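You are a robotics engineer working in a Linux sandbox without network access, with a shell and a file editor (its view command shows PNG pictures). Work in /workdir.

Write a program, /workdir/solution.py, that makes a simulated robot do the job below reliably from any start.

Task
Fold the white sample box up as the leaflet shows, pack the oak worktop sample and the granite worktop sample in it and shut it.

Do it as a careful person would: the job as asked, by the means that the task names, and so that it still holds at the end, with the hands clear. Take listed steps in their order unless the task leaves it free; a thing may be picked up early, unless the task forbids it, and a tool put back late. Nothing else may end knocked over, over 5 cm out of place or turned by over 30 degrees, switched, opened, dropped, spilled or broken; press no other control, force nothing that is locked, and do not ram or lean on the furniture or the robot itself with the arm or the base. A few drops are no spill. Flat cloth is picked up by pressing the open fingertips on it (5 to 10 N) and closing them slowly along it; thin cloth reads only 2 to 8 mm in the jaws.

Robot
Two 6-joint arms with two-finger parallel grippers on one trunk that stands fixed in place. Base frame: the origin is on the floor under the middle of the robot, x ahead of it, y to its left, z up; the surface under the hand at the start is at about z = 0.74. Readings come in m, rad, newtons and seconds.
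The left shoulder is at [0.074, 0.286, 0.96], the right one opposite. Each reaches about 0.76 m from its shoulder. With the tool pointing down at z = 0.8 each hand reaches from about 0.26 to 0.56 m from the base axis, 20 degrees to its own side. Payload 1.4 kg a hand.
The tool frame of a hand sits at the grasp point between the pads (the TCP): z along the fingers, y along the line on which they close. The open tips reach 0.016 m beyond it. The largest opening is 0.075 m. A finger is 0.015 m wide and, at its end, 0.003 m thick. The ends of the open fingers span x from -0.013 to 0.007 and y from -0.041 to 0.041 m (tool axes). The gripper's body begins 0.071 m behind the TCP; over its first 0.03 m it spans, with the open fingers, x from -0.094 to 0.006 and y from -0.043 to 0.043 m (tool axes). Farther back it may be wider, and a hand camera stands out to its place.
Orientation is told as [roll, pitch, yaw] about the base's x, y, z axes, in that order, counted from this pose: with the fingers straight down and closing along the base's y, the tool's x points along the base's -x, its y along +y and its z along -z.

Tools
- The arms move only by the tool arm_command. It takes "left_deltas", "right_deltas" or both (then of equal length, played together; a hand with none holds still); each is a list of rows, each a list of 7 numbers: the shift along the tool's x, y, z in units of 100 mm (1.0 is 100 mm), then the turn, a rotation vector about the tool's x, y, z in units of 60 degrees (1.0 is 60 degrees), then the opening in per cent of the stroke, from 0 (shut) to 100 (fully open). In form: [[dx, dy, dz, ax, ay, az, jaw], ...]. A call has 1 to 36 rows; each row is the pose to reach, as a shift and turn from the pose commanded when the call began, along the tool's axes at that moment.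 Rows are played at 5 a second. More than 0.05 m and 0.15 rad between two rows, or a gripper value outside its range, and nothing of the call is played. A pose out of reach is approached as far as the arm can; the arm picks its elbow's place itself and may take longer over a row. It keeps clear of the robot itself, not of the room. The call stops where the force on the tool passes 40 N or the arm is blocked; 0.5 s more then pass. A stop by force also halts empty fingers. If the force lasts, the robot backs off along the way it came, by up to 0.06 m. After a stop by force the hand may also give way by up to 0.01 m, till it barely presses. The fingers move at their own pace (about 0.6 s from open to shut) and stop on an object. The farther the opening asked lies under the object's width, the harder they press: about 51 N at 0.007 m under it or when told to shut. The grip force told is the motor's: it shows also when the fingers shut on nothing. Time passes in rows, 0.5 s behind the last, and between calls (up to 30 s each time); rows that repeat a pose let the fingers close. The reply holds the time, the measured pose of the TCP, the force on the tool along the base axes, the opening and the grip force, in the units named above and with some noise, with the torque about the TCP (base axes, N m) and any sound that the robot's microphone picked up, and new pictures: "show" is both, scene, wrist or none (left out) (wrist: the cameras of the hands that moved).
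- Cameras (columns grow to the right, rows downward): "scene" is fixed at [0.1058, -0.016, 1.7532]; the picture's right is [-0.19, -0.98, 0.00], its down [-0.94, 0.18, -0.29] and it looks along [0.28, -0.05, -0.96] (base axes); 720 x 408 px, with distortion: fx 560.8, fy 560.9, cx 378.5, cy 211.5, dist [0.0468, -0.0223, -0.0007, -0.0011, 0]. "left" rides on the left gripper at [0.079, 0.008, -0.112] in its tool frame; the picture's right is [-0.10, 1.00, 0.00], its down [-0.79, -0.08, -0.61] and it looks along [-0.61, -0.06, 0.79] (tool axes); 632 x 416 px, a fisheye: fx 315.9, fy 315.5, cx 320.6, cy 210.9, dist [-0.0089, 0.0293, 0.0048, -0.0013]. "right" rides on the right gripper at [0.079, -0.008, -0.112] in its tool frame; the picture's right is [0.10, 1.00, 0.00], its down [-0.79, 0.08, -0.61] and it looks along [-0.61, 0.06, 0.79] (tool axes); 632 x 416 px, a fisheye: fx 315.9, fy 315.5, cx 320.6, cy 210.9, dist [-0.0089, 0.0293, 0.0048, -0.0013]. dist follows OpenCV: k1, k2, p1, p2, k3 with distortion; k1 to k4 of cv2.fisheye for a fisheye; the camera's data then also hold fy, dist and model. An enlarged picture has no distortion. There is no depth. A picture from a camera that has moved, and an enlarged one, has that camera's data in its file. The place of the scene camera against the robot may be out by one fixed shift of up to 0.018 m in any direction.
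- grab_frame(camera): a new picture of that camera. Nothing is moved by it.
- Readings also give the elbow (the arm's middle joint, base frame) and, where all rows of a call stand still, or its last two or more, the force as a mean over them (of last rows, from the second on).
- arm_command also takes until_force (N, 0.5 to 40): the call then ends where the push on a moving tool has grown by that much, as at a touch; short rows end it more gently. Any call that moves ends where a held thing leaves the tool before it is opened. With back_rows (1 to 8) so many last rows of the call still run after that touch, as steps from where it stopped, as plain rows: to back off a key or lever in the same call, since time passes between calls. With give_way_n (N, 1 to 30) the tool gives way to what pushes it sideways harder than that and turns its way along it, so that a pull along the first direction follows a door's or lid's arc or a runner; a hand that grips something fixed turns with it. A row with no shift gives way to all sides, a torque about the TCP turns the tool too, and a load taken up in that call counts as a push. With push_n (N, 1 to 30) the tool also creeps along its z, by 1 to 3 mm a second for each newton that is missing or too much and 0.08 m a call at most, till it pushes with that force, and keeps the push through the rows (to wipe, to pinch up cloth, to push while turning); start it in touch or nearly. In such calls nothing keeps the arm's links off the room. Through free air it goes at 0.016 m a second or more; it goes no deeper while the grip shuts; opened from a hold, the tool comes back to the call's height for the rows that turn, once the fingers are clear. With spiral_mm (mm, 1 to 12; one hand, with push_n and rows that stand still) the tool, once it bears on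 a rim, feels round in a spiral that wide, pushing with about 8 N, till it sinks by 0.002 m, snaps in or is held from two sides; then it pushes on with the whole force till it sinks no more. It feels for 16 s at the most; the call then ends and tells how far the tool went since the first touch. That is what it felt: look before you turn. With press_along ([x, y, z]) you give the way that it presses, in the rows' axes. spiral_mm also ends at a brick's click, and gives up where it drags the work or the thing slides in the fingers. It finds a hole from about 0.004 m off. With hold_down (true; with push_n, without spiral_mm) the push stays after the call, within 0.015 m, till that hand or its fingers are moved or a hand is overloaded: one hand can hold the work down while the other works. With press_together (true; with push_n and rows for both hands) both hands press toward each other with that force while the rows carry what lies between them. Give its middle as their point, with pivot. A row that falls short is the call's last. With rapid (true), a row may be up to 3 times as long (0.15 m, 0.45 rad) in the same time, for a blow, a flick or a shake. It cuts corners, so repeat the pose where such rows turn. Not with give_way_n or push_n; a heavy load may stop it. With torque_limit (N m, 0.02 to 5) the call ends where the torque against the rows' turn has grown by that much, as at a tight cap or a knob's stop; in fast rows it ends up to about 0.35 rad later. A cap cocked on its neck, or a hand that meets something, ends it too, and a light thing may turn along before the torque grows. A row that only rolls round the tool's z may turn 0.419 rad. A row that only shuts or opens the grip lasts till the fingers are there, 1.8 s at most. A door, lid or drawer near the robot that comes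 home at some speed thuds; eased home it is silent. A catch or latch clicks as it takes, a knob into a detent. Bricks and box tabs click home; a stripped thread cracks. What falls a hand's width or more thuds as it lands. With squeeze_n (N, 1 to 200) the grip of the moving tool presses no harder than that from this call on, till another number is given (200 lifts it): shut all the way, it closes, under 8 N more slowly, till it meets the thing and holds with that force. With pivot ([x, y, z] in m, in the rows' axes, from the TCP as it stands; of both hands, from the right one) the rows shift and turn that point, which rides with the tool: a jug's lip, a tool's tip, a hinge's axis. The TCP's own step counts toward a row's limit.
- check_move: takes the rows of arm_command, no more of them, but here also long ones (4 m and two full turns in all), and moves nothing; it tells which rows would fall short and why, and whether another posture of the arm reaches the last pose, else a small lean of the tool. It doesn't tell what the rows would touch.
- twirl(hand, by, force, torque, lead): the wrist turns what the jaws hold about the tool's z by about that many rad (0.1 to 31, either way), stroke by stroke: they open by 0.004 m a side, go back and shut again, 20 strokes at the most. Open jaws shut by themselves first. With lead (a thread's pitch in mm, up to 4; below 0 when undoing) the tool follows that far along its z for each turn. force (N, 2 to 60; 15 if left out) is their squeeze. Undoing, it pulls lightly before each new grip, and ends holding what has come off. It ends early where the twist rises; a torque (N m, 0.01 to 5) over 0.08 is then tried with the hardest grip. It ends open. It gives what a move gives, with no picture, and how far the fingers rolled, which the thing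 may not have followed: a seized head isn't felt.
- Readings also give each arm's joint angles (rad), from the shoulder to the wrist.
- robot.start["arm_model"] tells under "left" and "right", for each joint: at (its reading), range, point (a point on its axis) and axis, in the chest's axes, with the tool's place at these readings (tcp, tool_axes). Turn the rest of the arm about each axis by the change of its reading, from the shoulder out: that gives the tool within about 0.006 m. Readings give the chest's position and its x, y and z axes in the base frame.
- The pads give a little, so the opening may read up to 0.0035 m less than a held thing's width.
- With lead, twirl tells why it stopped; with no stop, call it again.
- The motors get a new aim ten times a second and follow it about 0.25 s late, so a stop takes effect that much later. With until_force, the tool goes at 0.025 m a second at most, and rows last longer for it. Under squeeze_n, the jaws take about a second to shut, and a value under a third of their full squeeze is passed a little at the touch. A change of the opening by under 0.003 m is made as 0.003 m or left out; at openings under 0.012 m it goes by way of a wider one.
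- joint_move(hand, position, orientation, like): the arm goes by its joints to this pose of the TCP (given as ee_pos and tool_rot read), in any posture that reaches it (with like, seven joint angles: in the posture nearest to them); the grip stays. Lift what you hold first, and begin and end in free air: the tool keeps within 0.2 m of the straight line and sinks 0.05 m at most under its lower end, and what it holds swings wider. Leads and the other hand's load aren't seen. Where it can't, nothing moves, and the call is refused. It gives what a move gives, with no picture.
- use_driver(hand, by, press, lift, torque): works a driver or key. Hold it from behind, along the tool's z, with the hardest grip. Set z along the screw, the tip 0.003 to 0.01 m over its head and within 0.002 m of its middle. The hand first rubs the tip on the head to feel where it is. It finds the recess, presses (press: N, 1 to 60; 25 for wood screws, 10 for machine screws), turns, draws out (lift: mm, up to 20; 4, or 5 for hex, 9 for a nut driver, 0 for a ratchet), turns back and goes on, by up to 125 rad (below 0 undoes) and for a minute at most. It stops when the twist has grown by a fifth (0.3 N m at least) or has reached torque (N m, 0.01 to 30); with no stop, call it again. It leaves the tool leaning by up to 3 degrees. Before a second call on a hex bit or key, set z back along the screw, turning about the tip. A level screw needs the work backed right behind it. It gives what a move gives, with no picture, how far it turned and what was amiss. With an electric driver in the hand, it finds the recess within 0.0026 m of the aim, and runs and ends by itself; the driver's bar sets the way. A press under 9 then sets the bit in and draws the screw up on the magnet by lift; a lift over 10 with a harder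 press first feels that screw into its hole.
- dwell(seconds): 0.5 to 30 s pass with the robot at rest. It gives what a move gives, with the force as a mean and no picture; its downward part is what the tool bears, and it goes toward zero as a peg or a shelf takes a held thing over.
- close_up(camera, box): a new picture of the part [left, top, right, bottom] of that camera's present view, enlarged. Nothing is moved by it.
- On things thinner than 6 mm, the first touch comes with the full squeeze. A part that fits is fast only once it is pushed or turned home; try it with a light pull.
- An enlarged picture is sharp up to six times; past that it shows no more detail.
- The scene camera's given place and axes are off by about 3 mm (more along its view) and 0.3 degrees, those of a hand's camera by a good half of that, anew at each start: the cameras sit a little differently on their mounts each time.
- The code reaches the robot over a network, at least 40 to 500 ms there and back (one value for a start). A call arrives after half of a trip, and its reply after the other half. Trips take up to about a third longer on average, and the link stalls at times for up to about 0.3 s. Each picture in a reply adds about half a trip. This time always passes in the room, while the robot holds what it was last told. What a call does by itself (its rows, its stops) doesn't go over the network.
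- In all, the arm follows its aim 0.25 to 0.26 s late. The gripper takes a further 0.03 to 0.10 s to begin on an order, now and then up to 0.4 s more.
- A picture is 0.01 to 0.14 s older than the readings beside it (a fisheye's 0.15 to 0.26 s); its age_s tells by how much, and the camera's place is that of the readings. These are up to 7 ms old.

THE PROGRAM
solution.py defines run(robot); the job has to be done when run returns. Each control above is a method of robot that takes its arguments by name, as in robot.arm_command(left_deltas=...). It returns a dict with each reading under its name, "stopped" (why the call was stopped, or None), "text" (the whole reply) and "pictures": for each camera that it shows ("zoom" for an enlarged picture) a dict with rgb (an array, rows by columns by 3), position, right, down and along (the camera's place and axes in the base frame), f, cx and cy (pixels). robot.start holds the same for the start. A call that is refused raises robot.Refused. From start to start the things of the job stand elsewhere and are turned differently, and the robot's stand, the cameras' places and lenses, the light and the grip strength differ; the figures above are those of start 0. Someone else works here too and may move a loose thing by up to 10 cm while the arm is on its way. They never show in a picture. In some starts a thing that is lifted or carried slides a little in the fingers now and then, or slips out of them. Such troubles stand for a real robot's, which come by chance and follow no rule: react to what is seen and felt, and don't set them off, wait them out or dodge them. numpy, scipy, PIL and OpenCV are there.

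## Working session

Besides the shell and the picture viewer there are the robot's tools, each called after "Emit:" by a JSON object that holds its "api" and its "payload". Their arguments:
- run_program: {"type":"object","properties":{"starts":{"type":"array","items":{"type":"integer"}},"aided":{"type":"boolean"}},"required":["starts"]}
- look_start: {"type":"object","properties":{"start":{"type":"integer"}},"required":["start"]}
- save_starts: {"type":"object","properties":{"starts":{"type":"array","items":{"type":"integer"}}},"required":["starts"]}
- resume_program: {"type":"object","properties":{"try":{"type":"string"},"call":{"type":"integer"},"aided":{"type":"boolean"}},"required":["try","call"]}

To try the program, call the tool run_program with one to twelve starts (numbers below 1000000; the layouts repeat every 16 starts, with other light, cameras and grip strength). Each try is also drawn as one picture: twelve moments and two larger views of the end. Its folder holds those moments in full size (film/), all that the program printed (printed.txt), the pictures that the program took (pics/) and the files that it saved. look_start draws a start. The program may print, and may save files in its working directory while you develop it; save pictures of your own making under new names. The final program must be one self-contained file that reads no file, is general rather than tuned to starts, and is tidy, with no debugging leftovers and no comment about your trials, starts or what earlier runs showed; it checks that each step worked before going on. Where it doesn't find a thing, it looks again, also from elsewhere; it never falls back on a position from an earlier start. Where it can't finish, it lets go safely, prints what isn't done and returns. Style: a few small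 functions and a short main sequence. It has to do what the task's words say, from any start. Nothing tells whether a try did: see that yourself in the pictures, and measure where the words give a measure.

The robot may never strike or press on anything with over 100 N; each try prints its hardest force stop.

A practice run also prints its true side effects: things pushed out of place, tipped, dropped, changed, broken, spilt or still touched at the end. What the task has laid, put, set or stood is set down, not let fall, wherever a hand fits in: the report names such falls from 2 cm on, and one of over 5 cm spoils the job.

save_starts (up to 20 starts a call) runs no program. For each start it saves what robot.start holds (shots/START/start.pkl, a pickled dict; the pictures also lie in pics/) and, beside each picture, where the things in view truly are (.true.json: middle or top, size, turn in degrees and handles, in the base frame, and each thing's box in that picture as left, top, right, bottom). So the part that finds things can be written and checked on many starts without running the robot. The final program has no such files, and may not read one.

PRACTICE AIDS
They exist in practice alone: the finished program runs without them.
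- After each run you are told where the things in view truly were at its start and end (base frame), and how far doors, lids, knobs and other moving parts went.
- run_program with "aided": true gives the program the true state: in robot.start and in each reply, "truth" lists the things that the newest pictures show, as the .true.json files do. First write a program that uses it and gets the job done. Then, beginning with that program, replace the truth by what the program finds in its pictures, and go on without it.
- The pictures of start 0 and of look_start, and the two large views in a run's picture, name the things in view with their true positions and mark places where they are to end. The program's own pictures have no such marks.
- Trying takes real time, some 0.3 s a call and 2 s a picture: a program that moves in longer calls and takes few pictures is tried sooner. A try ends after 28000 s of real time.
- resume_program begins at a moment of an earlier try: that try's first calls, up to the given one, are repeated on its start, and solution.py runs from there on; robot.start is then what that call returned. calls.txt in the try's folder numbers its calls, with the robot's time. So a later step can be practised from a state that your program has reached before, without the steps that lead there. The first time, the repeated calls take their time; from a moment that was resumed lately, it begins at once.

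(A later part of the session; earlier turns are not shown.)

```bash
cd /workdir && ls src dev && wc -l src/*.py && cat src/i_fold.py
```

```text
dev:
an1.py
an2.py
an3.py
an4.py
an5.py
base.py
c1.py
c2.py
c3.py
cal
cal2.pkl
crop.py
d.sh
dbg.txt
dry.sh
e1.py
e2.py
e3.py
e4.py
e5.py
e6.py
e7.py
e8.py
e9.py
f1.py
f2.py
f3.py
f4.py
f5.py
fake.py
fitcam.py
g1.py
g2.py
geo.py
h1.py
h2.py
hooks.py
kin.py
lib.py
lib2.py
lib3.py
lib4.py
mk.sh
mont.py
off.py
sub.py
t.py
t1.py
t2.py
t3.py
t4.py
t5.py
t6.py
top.py
v0.py
v1.py
v2.py
w.sh

src:
a_base.py
b_box.py
c_see.py
d_arm.py
e_plan.py
f_find.py
g_watch.py
h_touch.py
i_fold.py
j_lid.py
k_samples.py
z_main.py
  151 src/a_base.py
  139 src/b_box.py
  265 src/c_see.py
  235 src/d_arm.py
  157 src/e_plan.py
  103 src/f_find.py
   66 src/g_watch.py
   98 src/h_touch.py
  274 src/i_fold.py
  110 src/j_lid.py
  159 src/k_samples.py
  142 src/z_main.py
 1899 total
# ------------------------------------------------------------------- folding

# A panel that is levered up: its length, how far it is bent, the least angle that it
# must spring back to, and places along its hinge where the hand may stand.
Crease = namedtuple('Crease', 'length goal least stands')
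CREASES = {'side': Crease(50, 155, 44, (0, -25, 25, -50, 50)), 'wing': Crease(42, 170, 86, (213, 200, 226)),
           'flap': Crease(43, 108, 48, (0, -20, 20))}
STROKE_LEAN = 35
STROKE_PRESS = -22 * UP


def stroke_path(crease, start):
    """One stroke that levers a panel up between the fingers, one of which stands on its parent.

    Returns how far inside the hinge that finger stands, whether the stroke gets
    to the goal, and rows of the fold's angle, the hand's lean and the opening.
    """
    length, goal = crease[:2]
    inset, leans = min(52, 70 - length * cos(start)), np.linspace(0, STROKE_LEAN, 8)
    reach = (length * sin(start) + 1.5 + inset * sin(leans)) / length
    last, square = reach[-1] > 1.15, STROKE_LEAN + 90
    angles = np.minimum(goal, leans + np.degrees(np.arcsin(np.minimum(reach, 1))))
    end = goal if last else angles[-1]
    if last:
        angles = np.linspace(start, min(goal, square), 8)
    path = [(angle, lean, min(OPEN, inset * cos(lean) + length * cos(angle - lean) + 1.5))
            for angle, lean in zip(angles, leans)]
    for angle in np.linspace(angles[-1], end, int((end - angles[-1]) / 7) + 2)[1:]:
        radius = inset * sin(STROKE_LEAN)
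        x, z = inset + radius * cos(angle) + 1.4 * sin(angle), radius * sin(angle) - 1.4 * cos(angle) - 1.4
        path.append((angle, np.degrees(np.arctan2(z, x)), np.hypot(x, z)) if angle > square else path[-1])
    return inset, last, path


def stroke_goal(box, name, inset, stand, skew, flip, lean, opening):
    """The pose of a stroke, given by the fingertip that stands inside the hinge."""
    panel = PANELS[name]
    outward = box.way(*panel.outward, 0)
    hinge = np.cross(outward, UP)
    R = about(hinge, lean) @ about(outward, skew) @ frame(-UP, flip * hinge)
    foot = np.array(panel.outward) * (panel.hinge - inset) + np.abs(panel.outward[::-1]) * stand
    return Goal(box.at(*foot, 3), R, tip=finger(R, -outward, opening + 2) + (leading(R, -UP) - TIP) * [1, 0, 0])


def plan_stroke(rig, name, start):
    crease = CREASES[name.split()[-1]]
    inset, _, path = stroke_path(crease, start)
    clouds = [obstacles(rig, {name: angle}) for angle in (start, path[3][0], path[7][0], path[-1][0])]

    def options():
        for stand, skew, flip in itertools.product(crease.stands, (0, -10, 10, -20, 20, -30, 30), (1, -1)):
            pose = functools.partial(stroke_goal, rig.box, name, inset, stand, skew, flip)
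            first = pose(-3.5 * (start < 6), OPEN)
            pressed = [goal.but(push=STROKE_PRESS) for goal in (first, *(pose(*path[k][1:]) for k in (3, 7, -1)))]
            free = first.up(0.065), pose(STROKE_LEAN, OPEN).up(0.03), pose(STROKE_LEAN / 2, OPEN).up(0.065)
            stations = [(goal, clouds[0]) for goal in free] + list(zip(pressed, clouds))
            for arm in rig.arms:
                cost = max(0, 22 - arm.strength(pressed[2])) / 10 + abs(skew) / 60 + abs(stand - crease.stands[0]) / 400
                yield Option(arm, (inset, stand, skew, flip), cost, stations)

    return choose(options())


def lever(rig, name):
    """Fold a panel on by one stroke."""
    crease, start = CREASES[name.split()[-1]], max(0, rig.box.angles[name])
    inset, last, path = stroke_path(crease, start)
    arm, choice = plan_stroke(rig, name, start)[:2]
    flat = start < 6

    def pose(lean, opening):
        return stroke_goal(rig.box, name, *choice, lean, opening)

    park(arm.other)
    travel(arm, pose(-3.5 * flat, OPEN).up(0.065).but(jaw=OPEN))
    align(arm)
    press, inward = STROKE_PRESS, rig.box.way(*PANELS[name].outward, 0) * (-2.5 if flat else -2)
    arm.move(*touch_down(pose(-3.5 * flat, OPEN), 13), Goal(push=press, rows=3))
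    pinch = 0 if last else 15 if flat else 8
    opening = min(OPEN, inset + crease.length * cos(start) + 1.5)
    goals = [pose(-3.5 * flat, opening).but(jaw=opening - pinch, push=press + inward),
             pose(0.5 * flat, opening).but(push=press + inward, rows=8 if flat else 1)]
    goals += [pose(lean, gap).but(jaw=gap - pinch, push=press + inward * (1 + (angle > 110)))
              for angle, lean, gap in path[1:]]
    free = pose(STROKE_LEAN, OPEN).but(jaw=OPEN)
    goals += [Goal(push=press + inward, rows=6 if last else 3), pose(*path[7][1:]).but(jaw=path[7][2], push=press, rows=3),
              free.but(push=0.6 * press, rows=4), Goal(push=0.3 * press, rows=2), Goal(rows=2), free.up(0.03),
              pose(STROKE_LEAN / 2, OPEN).up(0.065)]
    arm.move(*goals, squeeze_n=24 if last else 9)


def hold_lid(rig, busy=None, steady=False):
    hold(rig.lid_arm, [(0, 215, 3), (-30, 215, 3), (0, 190, 3)], 20, 1, busy=busy, steady=steady)


def side_goal(box, name, stand, lean, skew, spin, angle, force=0, gap=0):
    """The pose in which the shut fingertips push a side over from outside, or wait a gap short of it."""
    sign = PANELS[name].outward[0]
    edge, axes = box.folded({name: angle}).on(name, 136.5 * sign, stand, -CARD / 2 - gap)
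    outward, upright = box.way(sign, 0, 0), max(angle, 90)
    R = about(np.cross(UP, outward), lean) @ about(outward, skew) @ frame(-UP, box.way(0, spin, 0))
    return Goal(edge - 9 * MM * (outward * cos(upright) + UP * sin(upright)), R, 0,
                force * unit(axes[:, 2] - UP * (angle > 120)), 2, leading(R, -outward))


def press_side(rig, name):
    """Push a side over and press it down hard, as its ears resist, so that it springs back to upright."""
    arm, start = rig.front_arm, rig.box.angles[name]
    force, clouds = 23 if start < 80 else 27, [obstacles(rig, {name: angle}) for angle in (start, 150)]

    def options():
        for choice in itertools.product((0, -20, -40), (0, 15, -15), (0, 15, -15, 30, -30), (1, -1)):
            first, last = side_goal(rig.box, name, *choice, start, 0, 12), side_goal(rig.box, name, *choice, 152, force)
            cost = max(0, 32 - arm.strength(last)) / 10 + np.abs(choice[:3]) @ (0.004, 0.01, 0.01)
            yield Option(arm, choice, cost, [(first.up(0.05), clouds[0]), (first, clouds[0]), (last, clouds[1])])

    def pose(*state):
        return side_goal(rig.box, name, *option.choice, *state)

    option = choose(options())
    park(arm)
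    hold_lid(rig, sweep(option))
    travel(arm, pose(start, 0, 12).up(0.05))
    align(arm, steady=True)
    over = [pose(angle, np.interp(angle, (start, 140), (0.5, 6))) for angle in np.linspace(start, 140, 8)]
    arm.move(pose(start, 0, 12), Goal(), *over, over[-1])
    arm.move(pose(152, force).but(rows=6), pose(152, force).but(rows=8), pressing=True)
    arm.move(over[-1].but(rows=4), *(pose(angle) for angle in (125, 110, 95, 85)), pose(85, 0, 10).up(0.05))
    lift_off(arm.other)


def fold_ear(rig, name, goal=160):
    """Swing an ear well in, so that it springs back to square, while the other hand holds the box."""
    side, (_, end) = PANELS[name].parent, PANELS[name].outward
    across, start, rest = PANELS[side].outward[0], rig.box.angles[name], 0.6 * (goal - 15)
    arm = rig.front_arm if end < 0 else rig.lid_arm

    def cost(skew, flip):
        return abs(skew) / 60 + 0.3 * (flip * across * end > 0) + (end > 0 and skew * across > 0)

    def options():
        for lead in (0, 15, 30, 45):
            shapes = [rig.box.folded({side: 89, name: angle}) for angle in (*np.linspace(start + lead, goal, 6), rest)]
            for option in grip_options(arm, shapes, name, [(130 * across, 117.3 * end)], (-across, 0), cost=cost):
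                yield option._replace(choice=(lead, option.choice), cost=option.cost + lead / 40)

    option = choose(options())
    lead, choice = option.choice
    park(arm)
    if end < 0:
        hold_lid(rig, sweep(option))
    else:
        hold(arm.other, [(0, -73, 52), (-45, -73, 52), (45, -73, 52)], 14, -1, (35, 25, 45), sweep(option))
    pose = take(option._replace(choice=choice), {side: 89, name: start + lead}, min(OPEN, 40 + 0.8 * lead))
    there = [pose({side: 89, name: angle}).but(push=-1.5 * UP) for angle in np.linspace(start + lead, goal, 12)[1:]]
    back = [pose({side: 89, name: angle}) for angle in np.linspace(goal, rest, 5)[1:]]
    arm.move(*there, there[-1].but(rows=4))
    arm.move(*back, *letting_go(back[-1], 27))
    lift_off(arm.other)


def front_folds(front, top, inner, *_):
    return {'front': front, 'top': top, 'inner': inner}


# The three folds of the front wall, and the forces along the wall and across it that crease them.
FRONT_PATH = ((14, 10, 6, 0, 1), (20, 25, 8, 0.3, 4), (26, 50, 8, 0, 5), (26, 75, 8, 0, 4), (22, 102, 8, 0, 2),
              (40, 84, 6, 2, 2), (60, 66, 3, 3.5, 2), (84, 50, 0, 4.5, 3), (65, 52, 0, 2, 1), (46, 54, 0, 0, 0))


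def reach_under_front(option):
    """Get one finger under the flat front edge while the other hand tips the box up by its side."""
    arm, rig = option.arm, option.arm.rig
    R = grip_goal(rig.box.folded(front_folds(0, 36, 0)), *option.choice).R
    park(arm.other)
    travel(arm, Goal(rig.box.at(0, -196, 50), R, 36, tip=finger(R, -UP, 40)))
    align(arm)
    spots = [(-127, y) for y in (10, 30, 50)]
    side = take(choose(grip_options(arm.other, [rig.box], 'near side', spots, (1, 0)), body(arm)), {}, 38, True)({})
    arm.other.move(side.up(0.028).but(push=0.6 * UP, rows=4))
    arm.move(Goal(rig.box.at(0, -196, 6)), Goal(rows=2), Goal(rig.box.at(0, -166, 6), rows=4), Goal())
    arm.other.move(side.but(rows=4), *letting_go(side))


def crease_front(rig):
    """Grip the front's end and bend its top fold and its foot, so that it stays half curled."""
    arm, box = rig.front_arm, rig.box
    shapes = [box.folded(front_folds(*FRONT_PATH[k])) for k in (0, 2, 4, 7, 9)]
    option = choose(grip_options(arm, shapes, 'inner', [(0, -175)], (0, 1), (0, -12, 12, -25, 25)))

    def pose(front, top, inner, along, across):
        shape = rig.box.folded(front_folds(front, top, inner))
        goal, fold = grip_goal(shape, *option.choice), shape.on('inner', 0, -132.3)[0]
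        push = shape.way(0, sin(front), cos(front)) * along + shape.way(0, cos(front), -sin(front)) * across
        return goal.but(point=fold, tip=goal.R.T @ (fold - goal.point), push=push, rows=2)

    if box.on('inner', 0, -181)[0][2] < TABLE + 0.02:
        reach_under_front(option)
        hold_lid(rig, sweep(option), steady=True)
        first = grip_goal(rig.box.folded(front_folds(*FRONT_PATH[0])), *option.choice)
        arm.move(first.but(jaw=0, push=1.5 * UP, rows=4), Goal(push=1.5 * UP, rows=2))
        if arm.opening() < 1:
            raise Setback('the fingers missed the card')
    else:
        hold_lid(rig, sweep(option))
        take(option, {}, 45)
    path = [pose(*row) for row in FRONT_PATH]
    arm.move(*path[1:3], path[2], *path[3:5], path[4])
    arm.move(*path[5:8], path[7].but(rows=4), *path[8:], *letting_go(path[-1].but(push=None), 34))
    lift_off(arm.other)


# The three folds as the front is rolled over, and the force inwards and upwards.
ROLL_PATH = ((78, 86, 6, 1, -4.5), (84, 98, 8, 2, -6.5), (89, 110, 9, 2.5, -7.5), (90, 119, 12, 3, -7.5),
             (90, 120, 22, 3, -7), (90, 120, 31, 3, -7), (90, 102, 54, 3, -6), (90, 82, 80, 3, -5), (90, 66, 105, 3, -4))


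def roll_path(box):
    """Rows of the outer fingertip's place, the span to the inner one and the force, for rolling the front over."""
    def tips(*folds):
        shape = box.folded(front_folds(*folds))
        return shape.on('front', 0, -99.5, -1.5)[0], *shape.on('inner', 0, -162.3, -1.5)

    outer, inner, _ = tips(*ROLL_PATH[0])
    span, now = inner - outer, [box.angles[name] for name in ('front', 'top', 'inner')]
    path = [(tips(*now)[1] - span + box.way(0, *shift) * MM, span, None) for shift in ((-25, 45), (-22, 0))]
    for *folds, force in ((*now, 0), (60, 64, 2, 1.2), (72, 75, 4, 3)):
        _, inner, R = tips(*folds)
        path.append((inner - span, span, force * R[:, 2]))
    for row in ROLL_PATH:
        outer, inner, _ = tips(*row)
        path.append((outer, inner - outer, box.way(0, *row[3:])))
    return path


def roll_front(rig):
    """Raise the curled front between the open fingers and close them, so that it rolls over the ears."""
    arm, points = rig.front_arm, obstacles(rig, front_folds(90, 90, 90))

    def poses(skew, flip):
        for point, span, push in roll_path(rig.box):
            way, opening = unit(span), np.linalg.norm(span) / MM
            R = about(way, skew) @ frame(np.cross(way, rig.box.way(1, 0, 0)) * rig.box.lid_side, rig.box.way(flip, 0, 0))
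            yield Goal(point, R, opening, push, 2, finger(R, -way, opening))

    option = choose(Option(arm, choice, abs(choice[0]) / 60, [(goal, points) for goal in poses(*choice)])
                    for choice in itertools.product((0, -12, 12, -25, 25), (1, -1)))
    park(arm)
    hold_lid(rig, sweep(option))
    travel(arm, next(poses(*option.choice)))
    align(arm)
    path = list(poses(*option.choice))
    for part in (path[1:6], path[6:9], path[9:11], path[11:]):
        arm.move(*part, part[-1])
    last = path[-1]
    arm.move(last.but(R=frame(-UP, last.R[:, 0]), jaw=0, tip=last.tip * [1, 0.6, 1], rows=3), Goal(push=last.push, rows=3))
    start = arm.relax()
    arm.move(start, Goal(jaw=52), Goal(rows=2), start.up(0.06))
    lift_off(arm.other)


def lock_front(rig):
    """Press the rolled front down till its tabs are home."""
    arm = rig.front_arm
    park(arm.other)
    hold(arm, [(0, -72.5, 52)], 8, -1, (0, 8))
    for force in (15, 22, 29):
        arm.move(Goal(push=-force * UP, rows=3), Goal(push=-force * UP, rows=2), pressing=True)
        if arm.aim is None:
            break
    lift_off(arm)
    rig.box, rig.locked = rig.box.folded(front_folds(90, 90, 90)), rig.clicked
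```

```bash
cd /workdir && cat dev/h2.py && cat dev/mk.sh && cat dev/hooks.py
```

```text
FROM=('098_start8',231);WATCH=('main',)
def main(rig):
    a=rig.front_arm;g=a.aim;B=rig.box
    def go(j,F,**o):
        a.move(Goal(jaw=j,push=B.way(0,2,-F),rows=3),Goal(push=B.way(0,2,-F),rows=4),pressing=True,**o);note('j',j,'F',F,o,rig.last[a.name+'_grasp_force'])
    go(0,4,squeeze_n=12);go(0,4,squeeze_n=20);go(0,4,squeeze_n=30);go(0,14,squeeze_n=30);go(0,22,squeeze_n=30);go(0,22,squeeze_n=12);go(12,10,squeeze_n=200);go(16,4);go(24,2)
cat /workdir/src/[a-z]_*.py /workdir/dev/hooks.py /workdir/dev/$1 > /workdir/solution.py


# ---- development hooks
import pickle, time, traceback, builtins
np.set_printoptions(precision=1, suppress=True, linewidth=200)
LOG=[];VIEWS=[];N=[0];TRUTH=[{},{}];RIG=[None];ASSIST=False;FROM=None;WATCH=();DBG=open('dbg.txt','w')
def note(*a): builtins.print(f'[{N[0]}]',*a,file=DBG,flush=True)
def print(*a): note('!!',*a);builtins.print(f'[{N[0]}]',str(a[0])[:110])
TN={'left side':'near side','right side':'far side','left front ear':'near front ear','right front ear':'far front ear','left back ear':'near back ear','right back ear':'far back ear','front wall':'front','wall top':'top','inner wall':'inner','back wall':'back','lid':'lid','lid flap':'flap','left lid wing':'near wing','right lid wing':'far wing'}
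def tr(r):
    T=r['truth'] if isinstance(r['truth'],list) else r['truth']['things']
    return {t['name'].replace('white sample box','box').replace('box ',''):t for t in T}
def tangles(T,side):
    A={TN[k]:t['now'] for k,t in T.items() if k in TN}
    return A if side>0 else {k.replace('near','X').replace('far','near').replace('X','far'):v for k,v in A.items()}
def ab(k): return ''.join(w[0] for w in k.split()) if ' ' in k else k
def plain(x):
    if isinstance(x,tuple) and hasattr(x,'_fields'): return ('NT',type(x).__name__,tuple(x))
    return x
def state(rig):
    return pickle.dumps(([{k:plain(v) for k,v in vars(a).items() if k!='rig'} for a in rig.arms],{k:np.packbits(v) if k=='bare' else v for k,v in vars(rig).items() if k not in('robot','arms','last','box')},None if rig.box is None else (rig.box.place,rig.box.angles),{k:v for k,v in rig.last.items() if k not in('pictures','arm_model','truth')}))
def restore(robot,run,n):
    log=pickle.load(open(f'/workdir/runs/{run}/log.pkl','rb'));arms,d,box,last=pickle.loads(log[n])
    st=robot.start;robot.start=last;rig=Rig(robot);robot.start=st;d['bare']=np.unpackbits(d['bare'])[:rig.bare.size].reshape(rig.bare.shape)>0;vars(rig).update(d);rig.box=box and Box(*box[0],box[1])
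    for a,v in zip(rig.arms,arms): vars(a).update({k:globals()[x[1]](*x[2]) if isinstance(x,tuple) and len(x)==3 and isinstance(x[0],str) else x for k,x in v.items()})
    LOG[:]=log[:n];N[0]=n;return rig
def stack(): return [f.name for f in traceback.extract_stack()]
_call=Rig.call
def call(self,tool,**kw):
    LOG.append(state(self));RIG[0]=self
    try: r=_call(self,tool,**kw)
    except Setback: LOG.pop();raise
    N[0]+=1
    if r.get('stopped'): note('STOP',r['stopped'][:90],stack()[-5:-2])
    if 'out of reach' in r['text']: note([l[:150] for l in r['text'].split('\n') if 'out of reach' in l])
    if re.search('heard',r['text']): note(re.findall('heard.{0,30}',r['text']))
    if tool=='joint_move': note('swing')
    if tool=='grab_frame' and 'truth' in r: TRUTH[:]=[{**TRUTH[0],**tr(r)},tr(r)]
    return r
Rig.call=call
_play=Rig.play
def play(self,paths,**kw):
    try: _play(self,paths,**kw)
    finally:
        S=stack()
        if set(S)&set(WATCH) and 'travel' not in S:
            for a in paths: where(a,[s for s in S if s not in('play','move')][-2])
            if 'truth' in self.last: peek(self)
Rig.play=play
_look=Arm.look
def look(self):
    v=_look(self);b=self.rig.box;v.n=N[0]
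    VIEWS.append(dict(n=N[0],hand=self.name,lens=v.lens,jpg=cv2.imencode('.png',v.rgb)[1],mounted=v.mounted,pivot=v.pivot,free=np.packbits(v.free),joints=v.joints,mount=v.mount,box=b and (b.place,dict(b.angles)),truth=TRUTH[-1],tag=stack()[-6:-2]));v.rec=VIEWS[-1];return v
Arm.look=look
def err(rig):
    b=TRUTH[0].get('box')
    if not b or not rig.box: return ''
    return f"err {(rig.box.place[:2]-b['centre'][:2])*1e3} {(rig.box.place[2]-b['yaw']+90)%180-90:.1f}"
def where(arm,tag='',tip=None):
    tip=(arm.aim.tip if arm.aim else TCP) if tip is None else tip;p,R=arm.pose(tip);B=arm.rig.box
    note(f"   {tag} {arm.name[0]} {B.axes.T@(p-B.centre)*1e3}"+(f" aim {B.axes.T@(arm.aim.point-B.centre)*1e3}" if arm.aim else '')+f" F {B.axes.T@arm.rig.last[arm.name+'_force']} o {arm.opening():.1f}")
def peek(rig,tag=''):
    old=tangles(TRUTH[0],rig.box.lid_side);rig.call('grab_frame',camera='scene')
    note(f'   peek {tag}',err(rig),' '.join(f"{ab(k)}={t}" for k,t in tangles(TRUTH[1],rig.box.lid_side).items() if abs(t-(old.get(k) or 0))>1))
_align=align
def align(arm,steady=False):
    rig=arm.rig;b=rig.box
    try: _align(arm,steady)
    finally:
        d=(rig.box.place-b.place)*[1e3,1e3,1];e=arm.fix*[1e3,1e3,1e3,57,57,57]
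        if WATCH or abs(np.r_[d[:2],e[:3]]).max()>3.5 or abs(d[2])>1.2 or not arm.fix.any(): note(' align',stack()[-3],arm.name[0],d,e,err(rig))
_best=best_fit
def best_fit(guesses,views,ranges):
    b=_best(guesses,views,ranges);views[0].rec.update(ranges=ranges,guesses=[(g.place,g.angles) for g in guesses]);AG[0]=b and [f'{agreement(b,v):.2f}' for v in views];return b
AG=[0]
_inspect=inspect
def inspect(rig,ranges,expected=None):
    b=rig.box;_inspect(rig,ranges,expected);A=tangles(TRUTH[0],b.lid_side);now=rig.box.angles
    note('see',' '.join(f"{ab(k)}={now[k]:.0f}"+(f"/{A[k]:.0f}" if k in A else '')+('*' if abs(now[k]-A.get(k,now[k]))>4 else '') for k in NAMES if k in ranges or abs(now[k]-A.get(k,now[k]))>4),'moved',(rig.box.place-b.place)*[1e3,1e3,1],err(rig),*(AG[0] or ()))
    if ASSIST: rig.box=rig.box.folded({k:A[k] for k in A if abs(now[k]-A[k])>5 and k in ranges})
_sight=sight_samples
def sight_samples(rig,view,names):
    f=_sight(rig,view,names)
    for n in names:
        t=TRUTH[1].get(n+' worktop sample');p=rig.samples.get(n)
        note(n,(p*[1e3,1e3,1] if n in f else 'none'),t and (f"err {(p[:2]-t['centre'][:2])*1e3} {(p[2]-t['yaw']+90)%180-90:.0f}" if n in f else t['centre']))
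    return f
_choose=choose
def choose(options,busy=None):
    who=stack()[-3];o=_choose(options,busy)
    if WATCH and who!='face': note(' plan',who,o.arm.name,str(o.choice)[-60:],round(2-o.cost,2))
    return o
def main(rig):
    if rig.box is None: survey(rig);note('survey',err(rig),rig.table_edge,rig.leaflet)
    if not rig.samples: find_samples(rig,('oak','granite'))
    fold_box(rig);pack_samples(rig);shut_box(rig);print('done');park(*rig.arms)
def run(robot):
    rig=restore(robot,*FROM) if FROM else Rig(robot);t=time.time()
    try: main(rig)
    except (Unfinished,Setback) as e: print('END '+str(e));note(traceback.format_exc()[-900:])
    except Exception: print('CRASH');note(traceback.format_exc()[-1500:])
    note('real',round(time.time()-t));LOG.append(state(rig));pickle.dump(LOG,open('log.pkl','wb'));pickle.dump(VIEWS,open('views.pkl','wb'))
```

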